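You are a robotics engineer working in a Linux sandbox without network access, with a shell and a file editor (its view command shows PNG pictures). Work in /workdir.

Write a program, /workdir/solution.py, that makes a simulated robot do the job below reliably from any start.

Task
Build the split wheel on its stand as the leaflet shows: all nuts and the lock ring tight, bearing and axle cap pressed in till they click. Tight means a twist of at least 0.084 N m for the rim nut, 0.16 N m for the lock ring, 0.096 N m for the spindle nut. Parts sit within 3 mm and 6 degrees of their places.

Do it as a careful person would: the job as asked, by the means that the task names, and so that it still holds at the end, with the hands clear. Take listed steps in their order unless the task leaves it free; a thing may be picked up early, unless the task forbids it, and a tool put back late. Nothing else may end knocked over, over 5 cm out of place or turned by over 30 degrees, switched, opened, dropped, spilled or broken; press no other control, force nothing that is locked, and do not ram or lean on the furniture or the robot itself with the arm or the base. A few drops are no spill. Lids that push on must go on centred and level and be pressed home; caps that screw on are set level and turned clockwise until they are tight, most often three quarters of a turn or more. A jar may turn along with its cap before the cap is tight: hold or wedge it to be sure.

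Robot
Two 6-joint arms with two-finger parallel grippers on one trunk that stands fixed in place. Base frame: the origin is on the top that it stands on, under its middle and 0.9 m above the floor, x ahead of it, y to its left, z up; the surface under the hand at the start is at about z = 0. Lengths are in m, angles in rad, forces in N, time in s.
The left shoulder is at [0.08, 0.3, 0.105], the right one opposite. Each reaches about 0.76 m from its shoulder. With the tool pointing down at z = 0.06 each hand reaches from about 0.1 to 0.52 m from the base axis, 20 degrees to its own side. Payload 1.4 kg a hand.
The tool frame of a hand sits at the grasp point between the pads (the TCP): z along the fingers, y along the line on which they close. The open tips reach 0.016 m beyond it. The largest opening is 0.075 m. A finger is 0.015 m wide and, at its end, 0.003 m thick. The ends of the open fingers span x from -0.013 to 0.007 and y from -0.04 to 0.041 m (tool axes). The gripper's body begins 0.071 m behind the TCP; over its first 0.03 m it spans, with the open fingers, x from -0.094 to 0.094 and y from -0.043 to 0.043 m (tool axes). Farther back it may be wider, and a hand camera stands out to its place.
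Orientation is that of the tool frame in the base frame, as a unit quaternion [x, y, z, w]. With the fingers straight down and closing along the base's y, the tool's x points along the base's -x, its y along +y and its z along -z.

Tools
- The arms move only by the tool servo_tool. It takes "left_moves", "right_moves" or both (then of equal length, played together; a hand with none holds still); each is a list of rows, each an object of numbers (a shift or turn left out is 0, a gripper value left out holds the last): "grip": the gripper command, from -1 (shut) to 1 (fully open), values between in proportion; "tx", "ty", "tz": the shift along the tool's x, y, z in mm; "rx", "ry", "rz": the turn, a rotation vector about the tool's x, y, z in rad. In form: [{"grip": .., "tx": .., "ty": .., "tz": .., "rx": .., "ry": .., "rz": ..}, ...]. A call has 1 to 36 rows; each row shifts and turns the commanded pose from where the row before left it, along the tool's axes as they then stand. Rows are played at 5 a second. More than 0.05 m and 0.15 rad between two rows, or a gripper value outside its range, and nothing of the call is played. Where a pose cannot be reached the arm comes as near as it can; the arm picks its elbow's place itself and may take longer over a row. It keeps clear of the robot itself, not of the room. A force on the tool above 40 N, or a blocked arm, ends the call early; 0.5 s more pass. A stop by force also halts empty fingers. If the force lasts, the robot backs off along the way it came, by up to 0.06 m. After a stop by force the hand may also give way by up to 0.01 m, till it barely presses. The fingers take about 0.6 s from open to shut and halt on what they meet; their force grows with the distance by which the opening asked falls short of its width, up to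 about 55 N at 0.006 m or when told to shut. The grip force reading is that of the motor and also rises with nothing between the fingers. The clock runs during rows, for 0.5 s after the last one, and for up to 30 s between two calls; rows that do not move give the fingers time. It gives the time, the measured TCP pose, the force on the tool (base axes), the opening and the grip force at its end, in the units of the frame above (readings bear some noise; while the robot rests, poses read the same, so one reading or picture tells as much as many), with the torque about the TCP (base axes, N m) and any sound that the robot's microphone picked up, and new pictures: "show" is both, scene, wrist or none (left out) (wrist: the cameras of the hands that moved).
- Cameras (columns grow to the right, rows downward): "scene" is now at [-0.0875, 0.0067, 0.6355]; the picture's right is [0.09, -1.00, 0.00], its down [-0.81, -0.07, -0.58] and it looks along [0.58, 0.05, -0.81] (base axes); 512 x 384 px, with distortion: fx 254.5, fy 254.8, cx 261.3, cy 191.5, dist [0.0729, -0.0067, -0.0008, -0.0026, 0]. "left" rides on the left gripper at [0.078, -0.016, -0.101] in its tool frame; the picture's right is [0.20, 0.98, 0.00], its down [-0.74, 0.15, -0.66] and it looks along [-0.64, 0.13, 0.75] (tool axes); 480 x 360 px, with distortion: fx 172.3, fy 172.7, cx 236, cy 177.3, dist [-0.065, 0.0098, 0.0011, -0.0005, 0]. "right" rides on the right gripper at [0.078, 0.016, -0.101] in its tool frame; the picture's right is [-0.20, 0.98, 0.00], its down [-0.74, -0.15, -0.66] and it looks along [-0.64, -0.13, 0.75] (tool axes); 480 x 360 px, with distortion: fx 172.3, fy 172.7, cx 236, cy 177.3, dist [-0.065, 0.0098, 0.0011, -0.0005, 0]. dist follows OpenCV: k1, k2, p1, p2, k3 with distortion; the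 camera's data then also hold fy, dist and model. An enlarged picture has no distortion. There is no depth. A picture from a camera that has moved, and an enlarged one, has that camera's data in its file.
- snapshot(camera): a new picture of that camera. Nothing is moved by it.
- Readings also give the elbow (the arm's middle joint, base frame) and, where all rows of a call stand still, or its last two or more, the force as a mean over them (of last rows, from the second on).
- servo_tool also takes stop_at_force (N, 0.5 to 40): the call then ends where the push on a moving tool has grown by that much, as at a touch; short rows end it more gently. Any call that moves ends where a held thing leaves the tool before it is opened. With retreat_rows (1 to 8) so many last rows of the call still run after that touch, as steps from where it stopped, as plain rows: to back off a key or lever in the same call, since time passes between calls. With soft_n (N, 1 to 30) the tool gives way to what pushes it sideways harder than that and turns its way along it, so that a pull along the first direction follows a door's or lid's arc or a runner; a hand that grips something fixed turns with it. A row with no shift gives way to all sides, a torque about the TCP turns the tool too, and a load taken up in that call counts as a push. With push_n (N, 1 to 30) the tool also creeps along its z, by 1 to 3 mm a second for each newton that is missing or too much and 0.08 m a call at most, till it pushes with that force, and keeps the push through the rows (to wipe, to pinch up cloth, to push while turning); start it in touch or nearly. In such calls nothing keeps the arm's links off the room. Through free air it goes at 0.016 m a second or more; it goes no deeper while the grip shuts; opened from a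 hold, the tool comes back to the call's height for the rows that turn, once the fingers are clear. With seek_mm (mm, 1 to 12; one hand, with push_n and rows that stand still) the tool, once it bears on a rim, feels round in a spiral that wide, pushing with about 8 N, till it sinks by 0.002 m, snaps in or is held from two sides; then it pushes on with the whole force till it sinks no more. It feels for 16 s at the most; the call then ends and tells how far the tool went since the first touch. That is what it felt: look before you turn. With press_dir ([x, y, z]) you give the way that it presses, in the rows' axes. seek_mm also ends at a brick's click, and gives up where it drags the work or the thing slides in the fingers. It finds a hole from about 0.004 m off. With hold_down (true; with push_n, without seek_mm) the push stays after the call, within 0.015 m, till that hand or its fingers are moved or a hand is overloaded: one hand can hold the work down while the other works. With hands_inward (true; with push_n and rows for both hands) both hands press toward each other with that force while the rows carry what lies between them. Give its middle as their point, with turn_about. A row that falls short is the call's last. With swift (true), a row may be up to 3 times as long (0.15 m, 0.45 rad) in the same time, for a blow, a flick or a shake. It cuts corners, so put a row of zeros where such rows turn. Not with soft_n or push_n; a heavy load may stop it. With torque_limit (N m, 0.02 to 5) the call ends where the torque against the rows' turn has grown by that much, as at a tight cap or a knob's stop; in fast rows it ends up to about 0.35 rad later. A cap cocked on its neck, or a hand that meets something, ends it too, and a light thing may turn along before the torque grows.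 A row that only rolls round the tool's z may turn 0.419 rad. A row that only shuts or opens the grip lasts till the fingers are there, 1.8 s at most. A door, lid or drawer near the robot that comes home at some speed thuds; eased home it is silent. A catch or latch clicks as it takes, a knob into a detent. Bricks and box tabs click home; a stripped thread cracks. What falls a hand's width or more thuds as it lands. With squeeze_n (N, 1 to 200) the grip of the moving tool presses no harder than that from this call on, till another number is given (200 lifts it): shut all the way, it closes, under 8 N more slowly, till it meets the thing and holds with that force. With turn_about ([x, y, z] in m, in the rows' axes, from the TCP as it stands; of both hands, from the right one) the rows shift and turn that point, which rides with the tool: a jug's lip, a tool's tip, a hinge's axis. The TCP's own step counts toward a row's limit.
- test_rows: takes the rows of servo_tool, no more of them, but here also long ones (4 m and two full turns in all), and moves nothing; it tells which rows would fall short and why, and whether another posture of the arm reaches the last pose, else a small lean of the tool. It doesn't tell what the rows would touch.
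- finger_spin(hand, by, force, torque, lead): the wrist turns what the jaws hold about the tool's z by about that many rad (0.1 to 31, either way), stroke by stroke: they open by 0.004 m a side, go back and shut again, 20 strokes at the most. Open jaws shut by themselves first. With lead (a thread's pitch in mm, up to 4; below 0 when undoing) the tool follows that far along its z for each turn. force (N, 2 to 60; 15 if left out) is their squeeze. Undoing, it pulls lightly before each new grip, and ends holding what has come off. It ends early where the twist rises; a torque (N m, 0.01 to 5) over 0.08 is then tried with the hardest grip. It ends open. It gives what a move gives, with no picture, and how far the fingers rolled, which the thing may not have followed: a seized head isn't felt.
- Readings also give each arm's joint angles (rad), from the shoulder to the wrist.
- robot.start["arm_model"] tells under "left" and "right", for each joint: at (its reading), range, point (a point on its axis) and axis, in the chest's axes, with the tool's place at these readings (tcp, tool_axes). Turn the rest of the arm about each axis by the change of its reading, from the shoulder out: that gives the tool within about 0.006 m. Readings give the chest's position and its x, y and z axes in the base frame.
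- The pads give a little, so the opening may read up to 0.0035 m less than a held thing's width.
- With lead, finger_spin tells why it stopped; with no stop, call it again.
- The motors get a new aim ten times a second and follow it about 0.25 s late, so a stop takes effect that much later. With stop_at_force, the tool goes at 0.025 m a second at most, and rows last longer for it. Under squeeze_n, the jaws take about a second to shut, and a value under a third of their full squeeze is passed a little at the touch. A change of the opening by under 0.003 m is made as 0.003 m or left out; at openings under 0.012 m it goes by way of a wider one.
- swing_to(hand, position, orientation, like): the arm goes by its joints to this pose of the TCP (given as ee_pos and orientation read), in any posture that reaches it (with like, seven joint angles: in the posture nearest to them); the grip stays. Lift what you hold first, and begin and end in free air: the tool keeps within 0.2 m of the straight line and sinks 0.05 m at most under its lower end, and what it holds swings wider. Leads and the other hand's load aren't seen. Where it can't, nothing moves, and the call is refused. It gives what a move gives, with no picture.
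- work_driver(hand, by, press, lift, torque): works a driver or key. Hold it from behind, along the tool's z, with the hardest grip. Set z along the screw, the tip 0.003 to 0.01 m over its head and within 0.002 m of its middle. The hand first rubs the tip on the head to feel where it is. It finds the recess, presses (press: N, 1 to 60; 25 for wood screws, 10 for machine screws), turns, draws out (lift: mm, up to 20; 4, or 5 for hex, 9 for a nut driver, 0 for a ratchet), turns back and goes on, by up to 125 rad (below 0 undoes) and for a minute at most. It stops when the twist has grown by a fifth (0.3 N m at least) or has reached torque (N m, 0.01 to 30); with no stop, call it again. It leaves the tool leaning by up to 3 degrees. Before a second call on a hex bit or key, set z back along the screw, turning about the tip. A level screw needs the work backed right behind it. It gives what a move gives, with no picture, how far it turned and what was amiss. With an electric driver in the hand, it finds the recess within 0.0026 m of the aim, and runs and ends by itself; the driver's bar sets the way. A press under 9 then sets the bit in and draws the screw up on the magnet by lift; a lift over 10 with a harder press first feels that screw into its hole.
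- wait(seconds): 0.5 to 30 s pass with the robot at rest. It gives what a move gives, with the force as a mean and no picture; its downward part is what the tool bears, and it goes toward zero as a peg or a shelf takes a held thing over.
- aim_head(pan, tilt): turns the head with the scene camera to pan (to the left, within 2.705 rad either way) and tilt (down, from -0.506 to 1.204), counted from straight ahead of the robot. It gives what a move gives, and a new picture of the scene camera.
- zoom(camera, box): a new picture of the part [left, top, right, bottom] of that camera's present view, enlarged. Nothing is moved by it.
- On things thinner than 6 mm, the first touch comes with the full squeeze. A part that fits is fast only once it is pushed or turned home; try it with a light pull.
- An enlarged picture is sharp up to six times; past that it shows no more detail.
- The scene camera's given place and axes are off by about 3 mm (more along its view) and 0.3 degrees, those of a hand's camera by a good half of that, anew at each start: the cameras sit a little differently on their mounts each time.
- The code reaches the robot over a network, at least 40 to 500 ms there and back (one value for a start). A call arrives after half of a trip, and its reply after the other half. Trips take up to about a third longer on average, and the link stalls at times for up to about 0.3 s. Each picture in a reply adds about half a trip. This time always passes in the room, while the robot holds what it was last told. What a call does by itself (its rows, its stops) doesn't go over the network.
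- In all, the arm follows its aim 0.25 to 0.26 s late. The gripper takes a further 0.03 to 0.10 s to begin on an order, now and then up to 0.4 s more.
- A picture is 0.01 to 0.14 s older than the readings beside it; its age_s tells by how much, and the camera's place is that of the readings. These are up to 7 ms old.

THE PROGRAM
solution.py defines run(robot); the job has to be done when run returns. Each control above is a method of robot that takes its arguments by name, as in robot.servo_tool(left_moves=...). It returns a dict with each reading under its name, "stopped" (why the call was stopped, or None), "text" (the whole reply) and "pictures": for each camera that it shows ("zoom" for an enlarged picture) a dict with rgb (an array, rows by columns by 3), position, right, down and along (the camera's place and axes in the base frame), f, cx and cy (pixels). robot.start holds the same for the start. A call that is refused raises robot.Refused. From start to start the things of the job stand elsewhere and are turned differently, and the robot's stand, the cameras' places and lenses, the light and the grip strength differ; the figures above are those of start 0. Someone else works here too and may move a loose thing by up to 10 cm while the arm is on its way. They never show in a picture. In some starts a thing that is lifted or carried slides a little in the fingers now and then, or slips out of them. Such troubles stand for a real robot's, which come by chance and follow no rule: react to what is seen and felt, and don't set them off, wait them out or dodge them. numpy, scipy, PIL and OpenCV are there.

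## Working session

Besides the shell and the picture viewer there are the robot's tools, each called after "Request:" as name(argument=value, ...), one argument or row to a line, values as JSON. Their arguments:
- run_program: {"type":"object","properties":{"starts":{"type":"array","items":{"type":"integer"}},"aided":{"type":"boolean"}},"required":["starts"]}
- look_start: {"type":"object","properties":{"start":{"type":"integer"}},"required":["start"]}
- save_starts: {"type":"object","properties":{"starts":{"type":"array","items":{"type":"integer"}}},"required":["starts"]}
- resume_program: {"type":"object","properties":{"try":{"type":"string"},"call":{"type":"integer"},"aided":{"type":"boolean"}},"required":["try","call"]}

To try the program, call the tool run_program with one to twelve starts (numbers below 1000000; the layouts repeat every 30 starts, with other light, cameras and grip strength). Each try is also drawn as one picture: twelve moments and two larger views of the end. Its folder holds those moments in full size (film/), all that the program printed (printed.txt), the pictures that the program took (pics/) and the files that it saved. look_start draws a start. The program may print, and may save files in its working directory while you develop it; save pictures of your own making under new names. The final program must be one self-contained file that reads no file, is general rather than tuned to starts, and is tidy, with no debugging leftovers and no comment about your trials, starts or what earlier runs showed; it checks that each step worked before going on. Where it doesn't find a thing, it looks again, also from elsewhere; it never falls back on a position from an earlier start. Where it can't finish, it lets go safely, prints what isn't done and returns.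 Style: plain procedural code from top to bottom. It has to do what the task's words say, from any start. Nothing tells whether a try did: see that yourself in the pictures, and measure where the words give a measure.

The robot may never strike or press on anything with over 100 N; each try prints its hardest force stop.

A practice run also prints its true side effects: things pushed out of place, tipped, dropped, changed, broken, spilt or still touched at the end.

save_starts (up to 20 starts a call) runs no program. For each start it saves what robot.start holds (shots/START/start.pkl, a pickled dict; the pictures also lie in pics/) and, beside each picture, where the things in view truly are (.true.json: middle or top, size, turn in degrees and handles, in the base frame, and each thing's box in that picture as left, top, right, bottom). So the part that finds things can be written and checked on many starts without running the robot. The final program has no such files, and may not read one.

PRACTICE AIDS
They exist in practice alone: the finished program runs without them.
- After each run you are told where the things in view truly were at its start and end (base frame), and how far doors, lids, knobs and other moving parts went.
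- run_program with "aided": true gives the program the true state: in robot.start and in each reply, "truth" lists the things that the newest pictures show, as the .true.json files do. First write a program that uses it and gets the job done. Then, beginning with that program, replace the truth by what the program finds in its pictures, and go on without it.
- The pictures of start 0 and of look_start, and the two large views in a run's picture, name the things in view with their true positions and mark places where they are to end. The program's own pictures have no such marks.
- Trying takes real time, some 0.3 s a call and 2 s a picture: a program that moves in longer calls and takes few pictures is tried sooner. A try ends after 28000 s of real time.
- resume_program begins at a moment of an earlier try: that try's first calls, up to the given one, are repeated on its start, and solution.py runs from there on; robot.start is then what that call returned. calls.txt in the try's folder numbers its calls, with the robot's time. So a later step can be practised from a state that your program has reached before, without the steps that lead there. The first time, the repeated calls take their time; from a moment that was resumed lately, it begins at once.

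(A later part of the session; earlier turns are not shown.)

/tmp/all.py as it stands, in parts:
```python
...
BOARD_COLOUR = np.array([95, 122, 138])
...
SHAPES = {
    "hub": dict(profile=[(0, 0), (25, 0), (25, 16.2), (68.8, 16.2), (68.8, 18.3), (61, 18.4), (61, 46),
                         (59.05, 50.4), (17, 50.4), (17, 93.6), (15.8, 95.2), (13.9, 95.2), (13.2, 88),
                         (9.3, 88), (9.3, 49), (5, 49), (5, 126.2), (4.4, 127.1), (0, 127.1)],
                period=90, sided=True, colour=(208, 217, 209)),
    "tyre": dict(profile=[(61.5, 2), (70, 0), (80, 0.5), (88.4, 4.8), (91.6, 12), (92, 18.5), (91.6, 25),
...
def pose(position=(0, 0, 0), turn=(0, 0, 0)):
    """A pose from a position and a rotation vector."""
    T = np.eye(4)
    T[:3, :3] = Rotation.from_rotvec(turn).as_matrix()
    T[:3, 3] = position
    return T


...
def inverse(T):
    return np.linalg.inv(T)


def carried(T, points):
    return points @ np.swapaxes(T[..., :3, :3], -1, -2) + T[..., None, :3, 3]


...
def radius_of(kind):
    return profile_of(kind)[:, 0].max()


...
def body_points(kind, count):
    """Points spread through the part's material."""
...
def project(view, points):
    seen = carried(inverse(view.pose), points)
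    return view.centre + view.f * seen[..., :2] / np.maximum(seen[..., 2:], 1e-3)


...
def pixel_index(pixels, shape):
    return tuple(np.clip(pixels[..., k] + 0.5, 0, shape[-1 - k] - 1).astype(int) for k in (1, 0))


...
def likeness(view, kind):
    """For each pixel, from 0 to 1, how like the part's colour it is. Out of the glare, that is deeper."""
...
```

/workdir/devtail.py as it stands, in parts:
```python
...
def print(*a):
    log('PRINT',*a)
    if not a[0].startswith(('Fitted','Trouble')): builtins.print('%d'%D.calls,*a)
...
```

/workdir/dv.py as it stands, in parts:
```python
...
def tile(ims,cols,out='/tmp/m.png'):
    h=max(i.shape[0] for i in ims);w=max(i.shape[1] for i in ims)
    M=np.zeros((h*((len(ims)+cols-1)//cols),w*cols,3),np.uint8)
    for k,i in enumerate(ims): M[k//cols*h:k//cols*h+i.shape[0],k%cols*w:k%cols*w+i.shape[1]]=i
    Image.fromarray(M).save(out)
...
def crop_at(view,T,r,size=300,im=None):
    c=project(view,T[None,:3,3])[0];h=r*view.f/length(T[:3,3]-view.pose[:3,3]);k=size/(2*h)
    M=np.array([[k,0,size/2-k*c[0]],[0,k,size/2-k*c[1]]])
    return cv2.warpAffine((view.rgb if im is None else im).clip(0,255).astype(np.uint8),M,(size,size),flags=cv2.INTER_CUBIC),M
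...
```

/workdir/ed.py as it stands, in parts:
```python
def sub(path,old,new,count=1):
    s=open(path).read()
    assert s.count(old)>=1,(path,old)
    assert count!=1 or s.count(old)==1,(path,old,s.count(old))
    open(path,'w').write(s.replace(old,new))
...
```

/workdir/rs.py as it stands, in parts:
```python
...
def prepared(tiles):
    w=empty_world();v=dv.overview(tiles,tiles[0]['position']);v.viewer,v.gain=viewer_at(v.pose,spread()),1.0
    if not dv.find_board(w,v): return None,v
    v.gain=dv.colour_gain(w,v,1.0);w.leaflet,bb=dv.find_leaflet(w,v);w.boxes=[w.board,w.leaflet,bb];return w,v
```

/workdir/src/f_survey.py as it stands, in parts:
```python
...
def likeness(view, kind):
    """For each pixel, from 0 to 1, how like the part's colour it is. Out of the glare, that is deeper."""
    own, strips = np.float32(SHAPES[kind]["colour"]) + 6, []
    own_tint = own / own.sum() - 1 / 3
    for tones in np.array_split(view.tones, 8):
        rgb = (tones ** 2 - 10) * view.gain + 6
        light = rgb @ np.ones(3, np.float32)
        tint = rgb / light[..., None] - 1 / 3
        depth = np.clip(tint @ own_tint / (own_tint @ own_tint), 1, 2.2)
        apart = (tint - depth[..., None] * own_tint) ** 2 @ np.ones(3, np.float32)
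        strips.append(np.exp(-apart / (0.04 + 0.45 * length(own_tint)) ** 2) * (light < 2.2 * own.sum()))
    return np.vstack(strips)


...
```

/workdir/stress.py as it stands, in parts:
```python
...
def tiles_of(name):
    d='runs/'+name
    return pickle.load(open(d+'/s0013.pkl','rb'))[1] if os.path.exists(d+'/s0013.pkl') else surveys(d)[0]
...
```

```bash
cd /workdir && cat rs.py dv.py ed.py && ls runs | tail -20 && grep -n "gain\|likeness" src/*.py
```

```text
"""replay helpers for pictures saved by a run"""
from dv import *
import dv
def pic(f):
    p=json.load(open(f[:-4]+'.json'));p['rgb']=np.array(Image.open(f).convert('RGB'));return p
def surveys(d):
    fs=sorted(glob.glob(d+'/pics/*.png'));out=[]
    for k,f in enumerate(fs):
        if f.endswith('scene.png') and not f.endswith('000_scene.png'):
            t=fs[k+1:k+11]
            if len(t)==10 and all('zoom' in x for x in t): out.append([pic(x) for x in t])
    return out
def prepared(tiles):
    w=empty_world();v=dv.overview(tiles,tiles[0]['position']);v.viewer,v.gain=viewer_at(v.pose,spread()),1.0
    if not dv.find_board(w,v): return None,v
    v.gain=dv.colour_gain(w,v,1.0);w.leaflet,bb=dv.find_leaflet(w,v);w.boxes=[w.board,w.leaflet,bb];return w,v
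import sys,glob,pickle,time,json,os
import numpy as np, cv2
from PIL import Image
np.set_printoptions(precision=2,suppress=True,linewidth=190)
_src=''.join(open(f).read() for f in sorted(glob.glob('/workdir/src/*.py')))
open('/tmp/all.py','w').write(_src)
exec(compile(_src,'/tmp/all.py','exec'),globals())
def tile(ims,cols,out='/tmp/m.png'):
    h=max(i.shape[0] for i in ims);w=max(i.shape[1] for i in ims)
    M=np.zeros((h*((len(ims)+cols-1)//cols),w*cols,3),np.uint8)
    for k,i in enumerate(ims): M[k//cols*h:k//cols*h+i.shape[0],k%cols*w:k%cols*w+i.shape[1]]=i
    Image.fromarray(M).save(out)
TRUE=[('hub',.314,.092,.009),('tyre',.324,.294,.009),('disc spacer',.244,-.01,.009),('lock ring',.244,-.08,.009),('hub bearing',.308,-.022,.009),('axle spacer',.308,-.07,.009),('wide washer',.23,.176,.018),('spindle nut',.219,.114,.009),('spacer tube',.24,-.158,.009),('axle cap',.402,.186,.009),('outer rim',.352,-.178,.009),('brake rotor',.262,-.279,.019)]+[('rim washer',x,.422,.018) for x in(.272,.312,.352,.392)]+[('rim nut',x,y,.009) for x in(.36,.402) for y in(-.018,-.062)]
def mmdeg(x): return np.r_[x[:3]*1000,np.degrees(x[3:])]
def empty_world(start=None):
    kinds=['hub']+sorted((p.kind for p in places_on(np.eye(4))),key=list(SHAPES).index)
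    w=Thing(robot=None,arms=[make_arm(start,n) for n in('left','right')] if start else [],arm=None,parts=[Thing(kind=k,pose=None,state="lost",misses=[],searched=[]) for k in kinds],boxes=[],scene_error=np.eye(4),scene_gain=1.0,clicks=0)
    w.hub=w.parts[0];return w
def load_survey(s,run='010'):
    lens,tiles,T=pickle.load(open(f'/workdir/runs/{run}_start{s}/survey.pkl','rb'))
    v=overview(tiles,lens['position']);v.viewer=viewer_at(v.pose,spread());return v
def draw_parts(view,viewer,parts,held=None):
    im=view.rgb.clip(0,255).astype(np.uint8).copy();fits=[fit_of(p.kind,p.pose,spread()) for p in parts]
    trace_edges(view,viewer,fits,[])
    sets=[(f,(255,0,255)) for f in fits]
    if held:
        load,viewer.load=viewer.load,[];h=fit_of(held.kind,held.pose,spread());trace_edges(view,viewer,[h],fits);viewer.load=load;sets.append((h,(0,255,0)))
    for f,c in sets:
        uv=np.rint(project(view,carried(f.pose,f.points))).astype(int);im[uv[:,1],uv[:,0]]=c
    return im
LEAF=Thing(pose=pose((0.428+0.15*np.tan(12*DEG),0.029,0.15),(0,12*DEG,0)),size=np.array([0.01,0.44,0.307]))
def old_view(s,n,run='010'):
    """an old logged hand view as (world, arm, view, wanted part) of the present code"""
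    b,name,pic,wanted,gd=pickle.load(open(f'/workdir/runs/{run}_start{s}/v{n:04d}.pkl','rb'));o=pickle.loads(b)
    w=empty_world(pickle.load(open(f'/workdir/shots/{s}/start.pkl','rb')));oa=[a for a in o.arms if a.name==name][0];a=[a for a in w.arms if a.name==name][0]
    a.__dict__.update({k:v for k,v in oa.__dict__.items() if k in a.__dict__});a.anchor=a.grip
    w.parts=o.parts;w.hub=o.parts[0];w.board=Thing(pose=pose((.314,.054,.0045)),size=BOARD_SIZE);w.leaflet=LEAF;w.boxes=[w.board,LEAF];w.arm=a
    for p in w.parts: p.state={'fitted':'placed'}.get(p.state,p.state)
    w.hub.state='fixed'
    for k,*p in TRUE:
        if 'peg' in SHAPES[k]: w.parts.append(Thing(kind=SHAPES[k]['peg'],pose=pose((p[0],p[1],.009)),state='fixed',doubt=spread(0.5,0.1)))
    return w,a,view_of(pic,modelled_tool(a)@a.mount),(w.parts[wanted[0][0]] if wanted else None)
def crop_at(view,T,r,size=300,im=None):
    c=project(view,T[None,:3,3])[0];h=r*view.f/length(T[:3,3]-view.pose[:3,3]);k=size/(2*h)
    M=np.array([[k,0,size/2-k*c[0]],[0,k,size/2-k*c[1]]])
    return cv2.warpAffine((view.rgb if im is None else im).clip(0,255).astype(np.uint8),M,(size,size),flags=cv2.INTER_CUBIC),M
def crop_fit(view,fit,r,size=300):
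    im,M=crop_at(view,fit.pose,r,size)
    for u in project(view,carried(fit.pose,fit.points))@M[:,:2].T+M[:,2]: cv2.circle(im,tuple(np.rint(u).astype(int).tolist()),1,(255,0,255),-1)
    cv2.putText(im,'%.2f n%d'%(fit.match,fit.count),(3,14),0,0.5,(255,255,0),1)
    return im
def upgrade(w):
    for x in w.arms: x.__dict__.setdefault('girth',0.0)
    for p in w.parts: p.__dict__.setdefault('misses',[]);p.__dict__.setdefault('searched',[])
    return w
def logged(run,s,n):
    b,name,pic,wanted,doubt=pickle.load(open(f'/workdir/runs/{run}_start{s}/v{n:04d}.pkl','rb'));w=pickle.loads(b);a=[a for a in w.arms if a.name==name][0]
    upgrade(w)
    return w,a,view_of(pic,modelled_tool(a)@a.mount),(w.parts[wanted[0]] if wanted else None),doubt
def sub(path,old,new,count=1):
    s=open(path).read()
    assert s.count(old)>=1,(path,old)
    assert count!=1 or s.count(old)==1,(path,old,s.count(old))
    open(path,'w').write(s.replace(old,new))
A,B,C,D,E,F,G,H,I,J=['/workdir/src/'+n for n in 'a_head.py b_vision.py c_arm.py d_look.py e_move.py f_survey.py g_plan.py h_work.py i_fasten.py j_main.py'.split()]
017_start14
017_start15
017_start16
017_start17
017_start18
017_start19
017_start8
017_start9
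018_start20
018_start21
018_start22
018_start23
018_start24
018_start25
018_start26
018_start27
018_start28
018_start29
018_start44
018_start47
src/a_head.py:3:The scene camera maps the kit. Each hand then calibrates itself against that map with its own
src/c_arm.py:106:                parked=False, calibrated=False, mount_known=False, gain=1.0, girth=0.0,
src/c_arm.py:149:    gain = arm.doubt @ error_effects(arm, arm.q).T @ np.linalg.inv(seen.doubt)
src/c_arm.py:150:    arm.errors = arm.errors + gain @ difference(seen.pose, seen.expected)
src/c_arm.py:151:    arm.doubt = arm.doubt - gain @ (seen.doubt - seen.left) @ gain.T
src/d_look.py:97:    view.viewer, view.gain = viewer_at(tool_pose(arm), spread(), arm), arm.gain
src/f_survey.py:35:    view.viewer, view.gain = viewer_at(view.pose, spread()), world.scene_gain
src/f_survey.py:94:def colour_gain(world, view, otherwise):
src/f_survey.py:111:def likeness(view, kind):
src/f_survey.py:116:        rgb = (tones ** 2 - 10) * view.gain + 6
src/f_survey.py:126:    """The likeness with the small parts that are known blotted out, so that none is taken for another."""
src/f_survey.py:225:    rise = shoulder_for(kind) * (likeness(view, peg_kind)[pin] > 0.4)
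src/f_survey.py:244:    colour, size = without_known(world, view, likeness(view, kind)), max(radius_of(kind), height_of(kind)) / MM
src/f_survey.py:271:    """Maps the board, the leaflet and the kit, looking again while something is missing."""
src/f_survey.py:275:            view.gain = world.scene_gain = colour_gain(world, view, world.scene_gain)
src/h_work.py:17:    view.gain = arm.gain = colour_gain(world, view, arm.gain)
src/h_work.py:153:    """Pushes a part that the fingers can't get round into the open. It then has to be found again."""
src/j_main.py:137:                  boxes=[], scene_error=np.eye(4), scene_gain=1.0, clicks=0)
```

```bash
cd /workdir && cat src/d_look.py src/j_main.py
```

```text
# ---------------------------------------------------------------- looking with a hand's camera

def standing(world, ignore=()):
    """The parts whose places are known and that no hand holds."""
    return [part for part in world.parts if part.state not in ("lost", "held") and all(part is not p for p in ignore)]


def take_picture(world, arm, points, least):
    camera = modelled_tool(arm) @ arm.mount
    reply = ask(world, "zoom", camera=arm.name, box=zoom_box(arm.lens, camera, points, least))
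    return view_of(reply["pictures"]["zoom"], camera)


def match_view(world, arm, view, part, doubt, slack):
    """Fits the tool, the parts around and, within its doubt, one wanted part to a view. Changes nothing."""
    tool = viewer_at(modelled_tool(arm), tool_doubt(arm, arm.q, slack), arm)
    view.pose = tool.pose @ tool.mount
    fits = [fit_of(p.kind, p.pose, p.doubt) for p in standing(world, [part])
            if length(project(view, p.pose[None, :3, 3])[0] - view.centre) < 2.5 * view.f]
    fits += [fit_of(part.kind, part.pose, doubt, free=True)] if part else []
    lay_on(view, tool, fits, [])
    count = sum(fit.count for fit in fits)
    return Thing(tool=tool, fits=fits, slack=slack, count=count,
                 match=sum(fit.match * fit.count for fit in fits) / max(count, 1),
                 sure=any(fit.count > 30 and fit.match > 0.75 and not fit.free for fit in fits))


def grip_doubt(arm, slide, aside, tilt):
    """The covariance of the held part's pose: it slides down and swivels about the pinch more than aside."""
    tool, kind = tool_pose(arm), arm.held.kind
    closing, lever = tool[:3, 1], held_pose(arm)[:3, 3] - carried(tool, PINCH[None])[0]
    level = unit(np.cross(closing, UP))
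    shifts = [UP * slide * MM, closing * 0.3 * MM, level * (aside * MM + 0.02 * max(radius_of(kind) - 14 * MM, 0))]
    turns = [closing * tilt * DEG, level * tilt * DEG / 3, UP * tilt * DEG * (period_of(kind) > 0)]
    ways = np.block([[np.array(shifts), np.zeros((3, 3))], [np.cross(turns, lever), np.array(turns)]])
    return ways.T @ ways


def follow_grip(world, arm, view):
    """Finds how the held part now lies in the fingers, and returns that fit.

    One camera hardly tells its distance, so a larger move is believed only where it matches clearly better.
    """
    tool, best = viewer_at(tool_pose(arm), spread(), arm), None
    tool.load = []
    for freedom in ((0.7, 0, 1.2), (3, 0, 5), (3, 3, 10)):
        fit = fit_of(arm.held.kind, held_pose(arm), grip_doubt(arm, *freedom), free=True)
        fit.expected, fit.moved = (fit.pose, True) if best else (tool.pose @ arm.anchor, False)
        lay_on(view, tool, [fit], standing(world))
        if best is None or fit.match > best.match + 0.12:
            best = fit
        if best.match > 0.75:
            break
    if best.count > 15 and best.match > 0.4:
        arm.grip = inverse(tool.pose) @ best.pose
        arm.anchor = arm.grip if best.moved else arm.anchor
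    return best


def sight_to_load(arm):
    return unit((held_pose(arm) - tool_pose(arm) @ arm.mount)[:3, 3])


def correct_height(arm, height):
    """Takes in how high a small held part is by touch, and shifts it along the camera's line of sight to there."""
    rise, sight = height - held_pose(arm)[2, 3], sight_to_load(arm)
    if radius_of(arm.held.kind) < 30 * MM and abs(rise) < 4 * MM:
        arm.grip = arm.anchor = inverse(tool_pose(arm)) @ pose(sight * rise / sight[2]) @ held_pose(arm)


def look(world, arm, part=None, doubt=None, about=None, least=100):
    """Looks at a part, at the held part and about further points, and takes in what matched.

    Returns the view, which tells whether the hand found its bearings in it and whether the part was seen.
    """
    margin = 12 * MM + 2 * np.sqrt(np.trace(tool_doubt(arm, arm.q)[:2, :2]))
    points = [] if about is None else [about]
    if part:
        points.append(box_about(part.pose, radius_of(part.kind) + margin, height_of(part.kind)))
    if arm.held:
        points.append(box_about(held_pose(arm), radius_of(arm.held.kind) + 4 * MM, height_of(arm.held.kind)))
    view = take_picture(world, arm, np.vstack(points), least)
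    found = match_view(world, arm, view, part, doubt, 0.0002)
    if found.count > 150 and found.match < 0.5 and not found.sure:
        wider = match_view(world, arm, view, part, doubt, 0.15)
        found = wider if wider.match > max(found.match + 0.15, 0.55) else found
    view.placed = found.sure or (found.count > 30 and found.match > 0.45)
    if view.placed:
        learn_tool(arm, found.tool, found.slack)
    view.seen = bool(part) and found.fits[-1].count > 15 and found.fits[-1].match > 0.52
    if view.seen:
        part.pose = pose(tool_pose(arm)[:3, 3] - found.tool.pose[:3, 3]) @ found.fits[-1].pose
    if arm.held:
        follow_grip(world, arm, view)
    view.viewer, view.gain = viewer_at(tool_pose(arm), spread(), arm), arm.gain
    view.pose = view.viewer.pose @ arm.mount
    return view


def fingertip_pixel(view, tip, root):
    """The end of the dark finger that points from root to about tip, in pixels."""
    light = view.rgb.max(2)
    pixels = np.stack(np.indices(light.shape)[::-1], -1)
    near = length(pixels - tip) < 1.5 * length(tip - root)
    dark = near & (light <= np.percentile(light[near], [3, 60]).mean())
    labels = cv2.connectedComponents(dark.astype(np.uint8))[1]
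    finger = pixels[labels == np.argmax(np.bincount(labels[dark]))]
    ahead = finger @ unit(tip - root)
    return finger[ahead > ahead.max() - 3].mean(0)


def calibrate_mount(world, arm):
    """Finds where the hand's camera truly sits, from its view of the two fingertips. Returns whether it could."""
    tips, roots = (np.array([(7 * MM, side * (arm.width / 2 + out), z) for side in (1, -1)])
                   for out, z in ((1.3 * MM, TIP), (2.5 * MM, 2 * MM)))
    view = take_picture(world, arm, carried(modelled_tool(arm), np.vstack([tips * 1.3, roots * [1, 1.3, -5]])), 100)
    view.pose = arm.mount
    pixels = np.array([fingertip_pixel(view, *pair) for pair in zip(project(view, tips), project(view, roots))])
    rays = np.c_[(pixels - view.centre) / view.f, [1, 1]] @ arm.mount[:3, :3].T
    depths = np.linalg.lstsq(rays.T * [1, -1], tips[0] - tips[1], rcond=None)[0]
    eyes = tips - depths[:, None] * rays
    if length(eyes[0] - eyes[1]) > 1.2 * MM or length(eyes.mean(0) - arm.mount[:3, 3]) > 8 * MM:
        return False
    arm.mount = pose(eyes.mean(0) - arm.mount[:3, 3]) @ arm.mount
    return True


# ---------------------------------------------------------------- the job

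def places_on(hub):
    """The leaflet's steps as places in the base frame; the studs are taken crosswise."""
    places = []
    for step in STEPS:
        mm = {key: step.get(key, 0) * MM for key in ("seat", "rest", "drop", "pitch", "press")}
        top = (73.3 if step.get("studs") else 127) * MM
        for x, y in [STUDS[k] for k in (0, 2, 1, 3)] if step.get("studs") else [(0, 0)]:
            places.append(Thing(
                kind=step["kind"], pose=hub @ pose((x * MM, y * MM, mm["seat"])), rise=top + 6 * MM - mm["seat"],
                gates=[gate * MM - mm["seat"] for gate in step["gates"]], twist=step.get("twist"),
                period=YAW_STEP if "pitch" in step else max(period_of(step["kind"]), YAW_STEP),
                first_turn=60 * DEG * ("pitch" in step), pressed="press" in step, clicks=0, tries=0, remark="", **mm))
    return places


def back_off(world, arm):
    """Gets the hand clear after a setback, opening it first unless it holds a part."""
    try:
        if not arm.held:
            play(world, arm, [arm.aim], min(max(arm.width + 8 * MM, 25 * MM), OPENING))
        withdraw(world, arm)
        trim(arm)
    except TROUBLES as trouble:
        print(f"The {arm.name} hand could not back off: {trouble}.")


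def relocate(world, part):
    """Lifts a part, however it lies, and stands it on a free spot.

    One that is hemmed in is pushed into the open instead, or else freed of a neighbour.
    """
    def gap(other):
        return length((other.pose - part.pose)[:2, 3]) - radius_of(other.kind) - radius_of(part.kind)

    neighbours = [other for other in standing(world, [part]) if other.state == "loose" and gap(other) < 40 * MM]
    for chosen in [part] + sorted(neighbours, key=gap):
        if plan := plan_lift(world, chosen):
            take(world, chosen, plan)
            set_down(world, plan.arm)
            return
        if chosen is part and (plan := plan_nudge(world, part)):
            nudge(world, part, plan)
            return
    part.state, part.misses = "lost", part.misses + [part.pose]
    raise Setback("it can't be reached")


def fit_step(world, part, place):
    """Does the next thing that brings the part nearer to being fitted. Returns whether it now is."""
    if part.state == "loose" and sits(part, place):
        part.state = "placed"
    elif part.state == "loose":
        plan = plan_carry(world, part, place) if lean(part.pose) < 30 * DEG else None
        if plan:
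            take(world, part, plan)
        else:
            relocate(world, part)
        place.tries = 0
    elif part.state == "held" and place.tries < 2:
        place.tries += 1
        deliver(world, world.arm, place)
    elif part.state == "held":
        set_down(world, world.arm)
    else:
        if world.arm.parked:
            look_from_afar(world, world.arm, place.pose[:3, 3])
        see(world, world.arm, part, doubt_of(part, 0.5, 3, 1, 3))
        if not sits(part, place):
            part.state = "loose"
            raise Setback("it does not sit on its place")
        if place.pitch:
            screw_down(world, part, place)
        if place.pressed:
            press_home(world, part, place)
        return True
    return False


def clear_step(world, part, place):
    """Does the next thing that gets the part out of the tyre's way. Returns whether it now is."""
    if part.state == "held":
        set_down(world, world.arm)
    elif in_the_way(world, part):
        relocate(world, part)
    else:
        return True
    return False


def in_the_way(world, part):
    """Whether the part would be out of the fingers' reach under the tyre's bulge."""
    return length((part.pose - world.hub.pose)[:2, 3]) - radius_of(part.kind) < radius_of("tyre") + 8 * MM


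def persist(world, step, part, place):
    """Repeats a step till it is finished, recovering from setbacks and looking for the part when it is lost."""
    troubles = []
    for _ in range(40):
        try:
            if world.arm.held and world.arm.held is not part:
                set_down(world, world.arm)
            if part.state == "lost" and not locate(world, part, place):
                break
            if step(world, part, place):
                return
        except TROUBLES as trouble:
            print(f"Trouble with the {part.kind}: {trouble}.")
            back_off(world, world.arm)
            troubles.append(str(trouble))
            if troubles.count(str(trouble)) > 7:
                break
    raise Setback(f"the {part.kind} " + ("is nowhere to be seen" if part.state == "lost" else "could not be fitted"))


def put_away(world):
    """Puts down whatever is still held and takes the hands clear."""
    for arm in sorted(world.arms, key=lambda arm: arm.parked):
        for _ in range(3):
            try:
                if arm.held:
                    set_down(world, arm)
                park(world, arm)
            except TROUBLES as trouble:
                print(f"Trouble with the {arm.name} hand: {trouble}.")
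                back_off(world, arm)


def run(robot):
    todo = places_on(np.eye(4))
    kinds = ["hub"] + sorted((place.kind for place in todo), key=list(SHAPES).index)
    world = Thing(robot=robot, arms=[make_arm(robot.start, name) for name in ("left", "right")],
                  parts=[Thing(kind=kind, pose=None, state="lost", misses=[], searched=[]) for kind in kinds],
                  boxes=[], scene_error=np.eye(4), scene_gain=1.0, clicks=0)
    world.hub, world.arm = world.parts[0], world.arms[0]
    try:
        survey(world)
        todo = places_on(world.hub.pose)
        call_up(world, nearest_arm(world, world.hub.pose[:3, 3]))
        for part in [part for part in world.parts if part.state == "loose" and in_the_way(world, part)]:
            persist(world, clear_step, part, next(place for place in todo if place.kind == part.kind))
        while todo:
            place = todo[0]
            place.clicks = world.clicks
            spares = [part for part in world.parts if part.kind == place.kind and part.state != "placed"]
            persist(world, fit_step, min(spares, key=lambda part: part.state == "lost"), place)
            print(f"Fitted the {place.kind}{place.remark}.")
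            todo.pop(0)
    except TROUBLES as trouble:
        print(f"Stopped: {trouble}. Not done: {', '.join(place.kind for place in todo)}.")
    put_away(world)
```

```bash
cd /workdir && export OMP_NUM_THREADS=1 OPENBLAS_NUM_THREADS=1 && cat > /tmp/t1.py <<'E'
from stress import *
ims=[]
for name in ['018_start27','018_start26']:
    w,v=prepared(tiles_of(name));print(v.gain,BOARD_COLOUR/v.gain)
    T=w.board.pose@inverse(pose((.314,.054,.0045)))
    for im in (v.rgb,np.clip(v.rgb*v.gain,0,255)):
        row=[]
        for k,*p in TRUE:
            if k in('rim washer','spindle nut','wide washer','hub bearing','hub'):
                P=T@pose(p);c,_=crop_at(v,P,radius_of(k)*1.8+0.004,200,im);row.append(c)
        ims+=row
    for k,*p in TRUE:
        P=T@pose(p);b=carried(P,body_points(k,60));px=pixel_index(project(v,b),v.rgb.shape[:2])
        print(k,np.median(v.rgb[px],0),np.median(v.rgb[px]*v.gain,0),SHAPES[k]['colour'],'%.2f'%likeness(v,k)[px].mean())
tile(ims,8)
E
cp /tmp/t1.py t1.py; python3 t1.py
```

```text
[0.74 0.88 1.05] [128. 138. 131.]
hub [253.5 241.  216. ] [188.14 213.06 227.54] (208, 217, 209) 0.48
tyre [77.  64.5 49.5] [57.15 57.02 52.15] (58, 60, 55) 0.73
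disc spacer [249.5 109.   95.5] [185.18  96.36 100.6 ] (212, 91, 82) 0.76
lock ring [41.5 38.5 34.5] [30.8  34.04 36.34] (32, 38, 46) 0.72
hub bearing [228.5 152.   99.5] [169.59 134.38 104.82] (185, 137, 93) 0.37
axle spacer [10.5 83.5 34.5] [ 7.79 73.82 36.34] (13, 95, 47) 0.84
wide washer [186. 169. 153.] [138.05 149.41 161.18] (154, 162, 160) 0.74
spindle nut [254. 251. 230.] [188.52 221.9  242.29] (190, 200, 193) 0.17
spacer tube [89.  53.   7.5] [66.05 46.86  7.9 ] (95, 65, 16) 0.83
axle cap [252.  198.   51.5] [187.03 175.04  54.25] (211, 178, 38) 0.88
outer rim [ 23.   95.  158.5] [ 17.07  83.99 166.97] (18, 92, 167) 0.97
brake rotor [220.  192.  166.5] [163.28 169.74 175.4 ] (174, 182, 174) 0.74
rim washer [177. 157. 135.] [131.37 138.8  142.21] (144, 149, 144) 0.76
rim washer [173.5 154.  134. ] [128.77 136.14 141.16] (144, 149, 144) 0.73
rim washer [165.5 147.  125. ] [122.83 129.96 131.68] (144, 149, 144) 0.77
rim washer [158.5 139.  119. ] [117.64 122.88 125.36] (144, 149, 144) 0.78
rim nut [87.5 74.  14. ] [64.94 65.42 14.75] (100, 100, 20) 0.71
rim nut [84. 71. 11.] [62.34 62.77 11.59] (100, 100, 20) 0.77
rim nut [79. 67.  6.] [58.63 59.23  6.32] (100, 100, 20) 0.85
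rim nut [85.5 74.   8. ] [63.46 65.42  8.43] (100, 100, 20) 0.88
[0.9  0.92 0.97] [105. 132. 142.]
hub [216.5 221.  223.5] [195.88 204.26 217.2 ] (208, 217, 209) 0.71
tyre [57. 55. 50.] [51.57 50.83 48.59] (58, 60, 55) 0.91
disc spacer [251.5 116.5 111.5] [227.55 107.67 108.36] (212, 91, 82) 0.85
lock ring [37. 41. 48.] [33.48 37.89 46.65] (32, 38, 46) 0.89
hub bearing [186.5 132.   76. ] [168.74 122.    73.86] (185, 137, 93) 0.46
axle spacer [ 3.5 73.5 36.5] [ 3.17 67.93 35.47] (13, 95, 47) 0.93
wide washer [172.5 178.  183. ] [156.07 164.52 177.85] (154, 162, 160) 0.76
spindle nut [254. 255. 254.] [229.81 235.68 246.85] (190, 200, 193) 0.62
spacer tube [77.5 52.5 10.5] [70.12 48.52 10.2 ] (95, 65, 16) 0.81
axle cap [208. 173.  17.] [188.19 159.89  16.52] (211, 178, 38) 0.99
outer rim [ 17.   96.  182.5] [ 15.38  88.73 177.36] (18, 92, 167) 0.97
brake rotor [184.5 188.  185.5] [166.93 173.76 180.27] (174, 182, 174) 0.74
rim washer [182. 184. 179.] [164.67 170.06 173.96] (144, 149, 144) 0.83
rim washer [174.  176.  171.5] [157.43 162.67 166.67] (144, 149, 144) 0.83
rim washer [166. 168. 163.] [150.19 155.27 158.41] (144, 149, 144) 0.85
rim washer [161. 162. 158.] [145.67 149.73 153.55] (144, 149, 144) 0.86
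rim nut [57.  62.   8.5] [51.57 57.3   8.26] (100, 100, 20) 0.85
rim nut [63.5 63.   6. ] [57.45 58.23  5.83] (100, 100, 20) 0.89
rim nut [58.  59.5  4. ] [52.48 54.99  3.89] (100, 100, 20) 0.92
rim nut [58.  60.   4.5] [52.48 55.45  4.37] (100, 100, 20) 0.93
```

View /tmp/m.png

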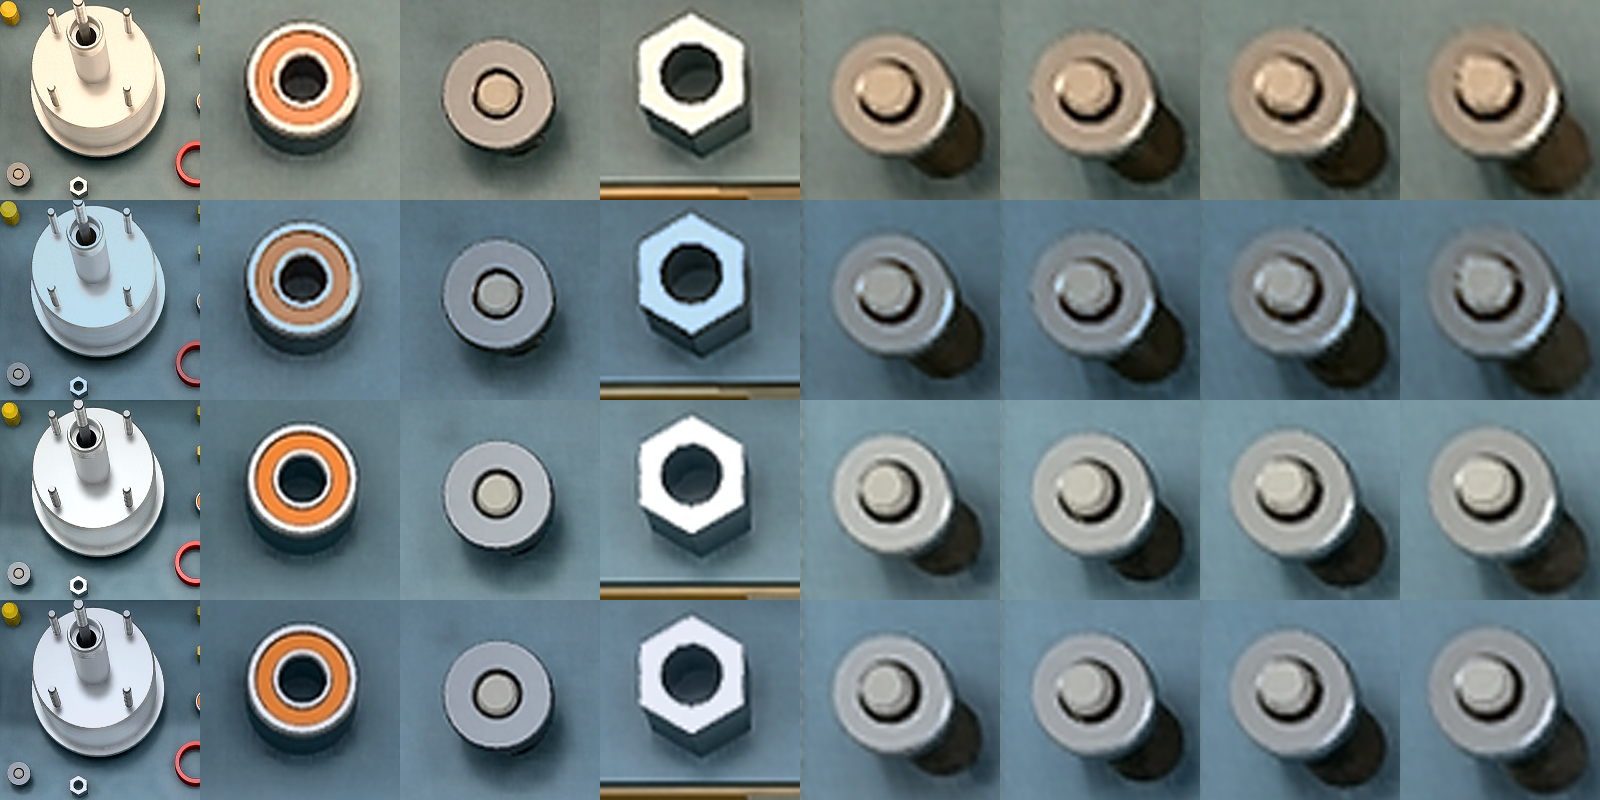

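```bash
cd /workdir && export OMP_NUM_THREADS=1 OPENBLAS_NUM_THREADS=1 && python3 - <<'E'
exec(open('ed.py').read())
sub(F,'''    """For each pixel, from 0 to 1, how like the part's colour it is. Out of the glare, that is deeper."""
''','''    """For each pixel, from 0 to 1, how like the part's colour it is.

    Out of the glare, that colour is deeper. An overexposed channel may be brighter than it reads.
    """
''')
sub(F,'''        rgb = (tones ** 2 - 10) * view.gain + 6
''','''        rgb = (tones ** 2 - 10) * view.gain + 6
        burnt = tones > np.sqrt(245)
        glare = burnt.any(2)
        rgb[glare] = np.where(burnt[glare], own * (rgb[glare] / own).max(1, keepdims=True), rgb[glare])
''')
E
nproc; (python3 stress.py 018_start27 018_start27:0.9:1.0:0 018_start27:0.95:1.05:200 018_start26:0.9:1.0:0 018_start26:0.95:1.05:200 )
```

```text
1
018_start27                board b/r 1.02 g 138 miss [] worst 0.5 brake rotor lean 0 pegs 6 leaflet 30/440 | rim washer 0.78 rim washer 0.84 17s
018_start27:0.9:1.0:0      board b/r 0.89 g 140 miss [] worst 0.6 wide washer lean 0 pegs 6 leaflet 30/440 | rim washer 0.75 rim washer 0.84 19s
018_start27:0.95:1.05:200  board b/r 0.93 g 208 miss [] worst 0.7 wide washer lean 0 pegs 6 leaflet 30/440 | rim washer 0.75 hub 0.77 20s
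018_start26:0.9:1.0:0      board b/r 0.88 g 136 miss [] worst 0.4 wide washer lean 0 pegs 6 leaflet 30/440 | brake rotor 0.84 rim washer 0.84 17s
018_start26:0.95:1.05:200  board b/r 0.94 g 211 miss [] worst 0.6 wide washer lean 0 pegs 6 leaflet 54/1000 | rim washer 0.78 rim washer 0.81 21s
```

```bash
cd /workdir && export OMP_NUM_THREADS=1 OPENBLAS_NUM_THREADS=1 && cat srv.py && python3 stress.py $(for s in 20 21 22 23 24 25 26 28 29 44 47; do echo 018_start$s; done) $(for s in 8 9 14 15 16 17 18 19; do echo 017_start$s; done) 2>&1
```

```text
"""offline survey on logged scene tiles of a run: errors against the known layout"""
from dv import *
from multiprocessing import Pool
def one(f):
    b,pics=pickle.load(open(f,'rb'));w=empty_world();t=time.time()
    v=overview(pics,pics[0]['position']);v.viewer,v.gain=viewer_at(v.pose,spread()),1.0
    assert find_board(w,v);v.gain=colour_gain(w,v,1.0);w.leaflet,bb=find_leaflet(w,v);w.boxes=[w.board,w.leaflet,bb]
    miss=[p.kind for p in list(w.parts) if not find_part(w,v,p)]
    T=pose((.314,.054,.0045))@inverse(w.board.pose);e=[]
    for p in w.parts:
        if p.state!='lost' and 'peg' not in p.kind: e.append((min(length((T@p.pose)[:3,3]-t[1:]) for t in TRUE if t[0]==p.kind)*1000,p.kind,lean(p.pose)/DEG))
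    return '%s miss %s worst %.1f %s lean %.0f %.0fs'%(f[5:18],miss,*max(e)[:2],max(x[2] for x in e),time.time()-t)
if __name__=='__main__':
    with Pool() as P: print('\n'.join(P.map(one,sorted(glob.glob('runs/%s_start*/s0013.pkl'%sys.argv[1])))))
018_start20                board b/r 1.21 g 139 miss [] worst 0.5 spacer tube lean 0 pegs 6 leaflet 30/440 | wide washer 0.80 rim washer 0.81 17s
018_start21                board b/r 1.32 g 135 miss [] worst 0.6 hub lean 0 pegs 6 leaflet 30/440 | rim washer 0.78 outer rim 0.84 18s
018_start22                board b/r 1.25 g 135 miss [] worst 0.8 spindle nut lean 0 pegs 6 leaflet 30/440 | axle cap 0.78 wide washer 0.80 14s
018_start23                board b/r 1.26 g 126 miss [] worst 0.4 brake rotor lean 0 pegs 6 leaflet 30/440 | rim washer 0.81 rim washer 0.81 16s
018_start24                board b/r 1.39 g 136 miss [] worst 0.6 wide washer lean 0 pegs 6 leaflet 30/440 | rim washer 0.81 brake rotor 0.84 17s
018_start25                board b/r 1.50 g 131 miss [] worst 0.7 wide washer lean 0 pegs 6 leaflet 30/440 | brake rotor 0.85 hub 0.88 16s
018_start26                board b/r 1.35 g 132 miss [] worst 0.5 wide washer lean 0 pegs 6 leaflet 30/440 | brake rotor 0.84 rim washer 0.84 17s
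018_start28                board b/r 1.27 g 130 miss [] worst 0.6 disc spacer lean 0 pegs 6 leaflet 30/440 | brake rotor 0.84 outer rim 0.85 17s
018_start29                board b/r 1.39 g 139 miss [] worst 0.6 wide washer lean 0 pegs 6 leaflet 30/440 | rim washer 0.78 wide washer 0.80 17s
018_start44                board b/r 1.32 g 127 miss [] worst 0.3 brake rotor lean 0 pegs 6 leaflet 30/440 | rim washer 0.84 brake rotor 0.84 15s
018_start47                board b/r 1.24 g 147 miss [] worst 0.6 disc spacer lean 0 pegs 6 leaflet 30/440 | rim washer 0.69 rim washer 0.75 20s
017_start8                 board b/r 1.25 g 145 miss [] worst 0.4 wide washer lean 0 pegs 6 leaflet 30/440 | rim washer 0.72 brake rotor 0.75 19s
017_start9                 board b/r 1.29 g 113 miss [] worst 0.5 wide washer lean 0 pegs 6 leaflet 30/440 | rim washer 0.72 axle cap 0.74 20s
017_start14                board b/r 1.22 g 150 miss [] worst 0.4 brake rotor lean 0 pegs 6 leaflet 30/440 | brake rotor 0.84 rim washer 0.84 15s
017_start15                board b/r 1.38 g 176 miss [] worst 0.4 rim nut lean 0 pegs 6 leaflet 30/440 | rim washer 0.72 brake rotor 0.78 18s
017_start16                board b/r 1.30 g 140 miss [] worst 1.0 wide washer lean 0 pegs 6 leaflet 30/440 | rim washer 0.72 rim washer 0.78 16s
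017_start17                board b/r 1.25 g 144 miss [] worst 0.6 disc spacer lean 0 pegs 6 leaflet 30/440 | rim washer 0.72 rim washer 0.72 19s
017_start18                board b/r 1.23 g 130 miss [] worst 0.4 rim nut lean 0 pegs 6 leaflet 30/440 | brake rotor 0.76 rim washer 0.78 19s
017_start19                board b/r 1.39 g 145 miss [] worst 0.8 wide washer lean 0 pegs 6 leaflet 30/440 | rim washer 0.81 wide washer 0.84 17s
```

```bash
cd /workdir && export OMP_NUM_THREADS=1 OPENBLAS_NUM_THREADS=1 && python3 stress.py $(for s in 20 22 24 28 44; do echo 018_start$s:0.9:1.0:0 018_start$s:0.97:1.07:195 018_start$s:1.65:1.45:100 018_start$s:1.6:1.4:195 018_start$s:1.0:1.1:95; done) 2>&1
```

```text
018_start20:0.9:1.0:0      board b/r 0.90 g 143 miss [] worst 0.5 spacer tube lean 0 pegs 6 leaflet 30/440 | rim washer 0.81 brake rotor 0.82 19s
018_start20:0.97:1.07:195  board b/r 0.96 g 205 miss [] worst 0.5 spacer tube lean 0 pegs 6 leaflet 54/1000 | hub 0.70 rim nut 0.77 23s
018_start20:1.65:1.45:100  board b/r 1.64 g 100 miss [] worst 0.4 spacer tube lean 0 pegs 6 leaflet 30/440 | spindle nut 0.78 rim washer 0.81 19s
018_start20:1.6:1.4:195    board b/r 1.60 g 194 miss [] worst 0.4 spacer tube lean 0 pegs 6 leaflet 30/440 | hub 0.69 wide washer 0.80 22s
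018_start20:1.0:1.1:95     board b/r 1.00 g  95 miss [] worst 0.5 spacer tube lean 0 pegs 6 leaflet 30/440 | rim washer 0.81 brake rotor 0.82 17s
018_start22:0.9:1.0:0      board b/r 0.90 g 139 miss [] worst 0.8 disc spacer lean 0 pegs 6 leaflet 30/440 | rim washer 0.81 rim washer 0.81 19s
018_start22:0.97:1.07:195  board b/r 0.97 g 203 miss [] worst 1.0 disc spacer lean 0 pegs 6 leaflet 54/1000 | rim washer 0.75 disc spacer 0.80 22s
018_start22:1.65:1.45:100  board b/r 1.64 g 100 miss [] worst 0.9 disc spacer lean 0 pegs 6 leaflet 54/1000 | wide washer 0.80 rim washer 0.81 18s
018_start22:1.6:1.4:195    board b/r 1.58 g 194 miss [] worst 0.9 disc spacer lean 0 pegs 6 leaflet 30/440 | rim washer 0.75 axle cap 0.78 22s
018_start22:1.0:1.1:95     board b/r 1.00 g  95 miss [] worst 0.7 spindle nut lean 0 pegs 6 leaflet 54/1000 | wide washer 0.80 rim washer 0.81 18s
018_start24:0.9:1.0:0      board b/r 0.90 g 140 miss [] worst 0.6 hub lean 0 pegs 6 leaflet 30/440 | rim washer 0.81 brake rotor 0.84 18s
018_start24:0.97:1.07:195  board b/r 0.97 g 203 miss [] worst 0.6 hub lean 0 pegs 6 leaflet 54/1000 | rim washer 0.75 rim washer 0.78 20s
018_start24:1.65:1.45:100  board b/r 1.65 g 100 miss [] worst 0.6 axle spacer lean 0 pegs 6 leaflet 30/440 | rim washer 0.81 outer rim 0.83 17s
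018_start24:1.6:1.4:195    board b/r 1.60 g 195 miss [] worst 0.6 hub lean 0 pegs 6 leaflet 30/440 | rim washer 0.75 rim washer 0.78 22s
018_start24:1.0:1.1:95     board b/r 1.00 g  95 miss [] worst 0.6 hub lean 0 pegs 6 leaflet 54/1000 | rim washer 0.81 brake rotor 0.84 18s
018_start28:0.9:1.0:0      board b/r 0.90 g 133 miss [] worst 0.6 disc spacer lean 0 pegs 6 leaflet 30/440 | brake rotor 0.84 outer rim 0.85 17s
018_start28:0.97:1.07:195  board b/r 0.98 g 200 miss [] worst 0.7 disc spacer lean 0 pegs 6 leaflet 30/440 | hub 0.77 brake rotor 0.83 20s
018_start28:1.65:1.45:100  board b/r 1.64 g 100 miss [] worst 0.7 disc spacer lean 0 pegs 6 leaflet 30/440 | outer rim 0.83 brake rotor 0.84 16s
018_start28:1.6:1.4:195    board b/r 1.60 g 195 miss [] worst 0.7 disc spacer lean 0 pegs 6 leaflet 30/440 | hub 0.78 axle cap 0.78 20s
018_start28:1.0:1.1:95     board b/r 1.00 g  95 miss [] worst 0.5 spindle nut lean 0 pegs 6 leaflet 30/440 | brake rotor 0.83 outer rim 0.86 17s
018_start44:0.9:1.0:0      board b/r 0.91 g 127 miss [] worst 0.3 brake rotor lean 0 pegs 6 leaflet 30/440 | brake rotor 0.83 rim washer 0.84 18s
018_start44:0.97:1.07:195  board b/r 0.96 g 206 miss [] worst 0.5 disc spacer lean 0 pegs 6 leaflet 54/1000 | brake rotor 0.78 rim washer 0.78 21s
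018_start44:1.65:1.45:100  board b/r 1.64 g  99 miss [] worst 0.4 brake rotor lean 0 pegs 6 leaflet 30/440 | rim washer 0.81 brake rotor 0.85 16s
018_start44:1.6:1.4:195    board b/r 1.60 g 194 miss [] worst 0.4 disc spacer lean 0 pegs 6 leaflet 30/440 | brake rotor 0.78 rim washer 0.81 20s
018_start44:1.0:1.1:95     board b/r 1.01 g  94 miss [] worst 0.3 brake rotor lean 0 pegs 6 leaflet 30/440 | brake rotor 0.84 outer rim 0.86 17s
```

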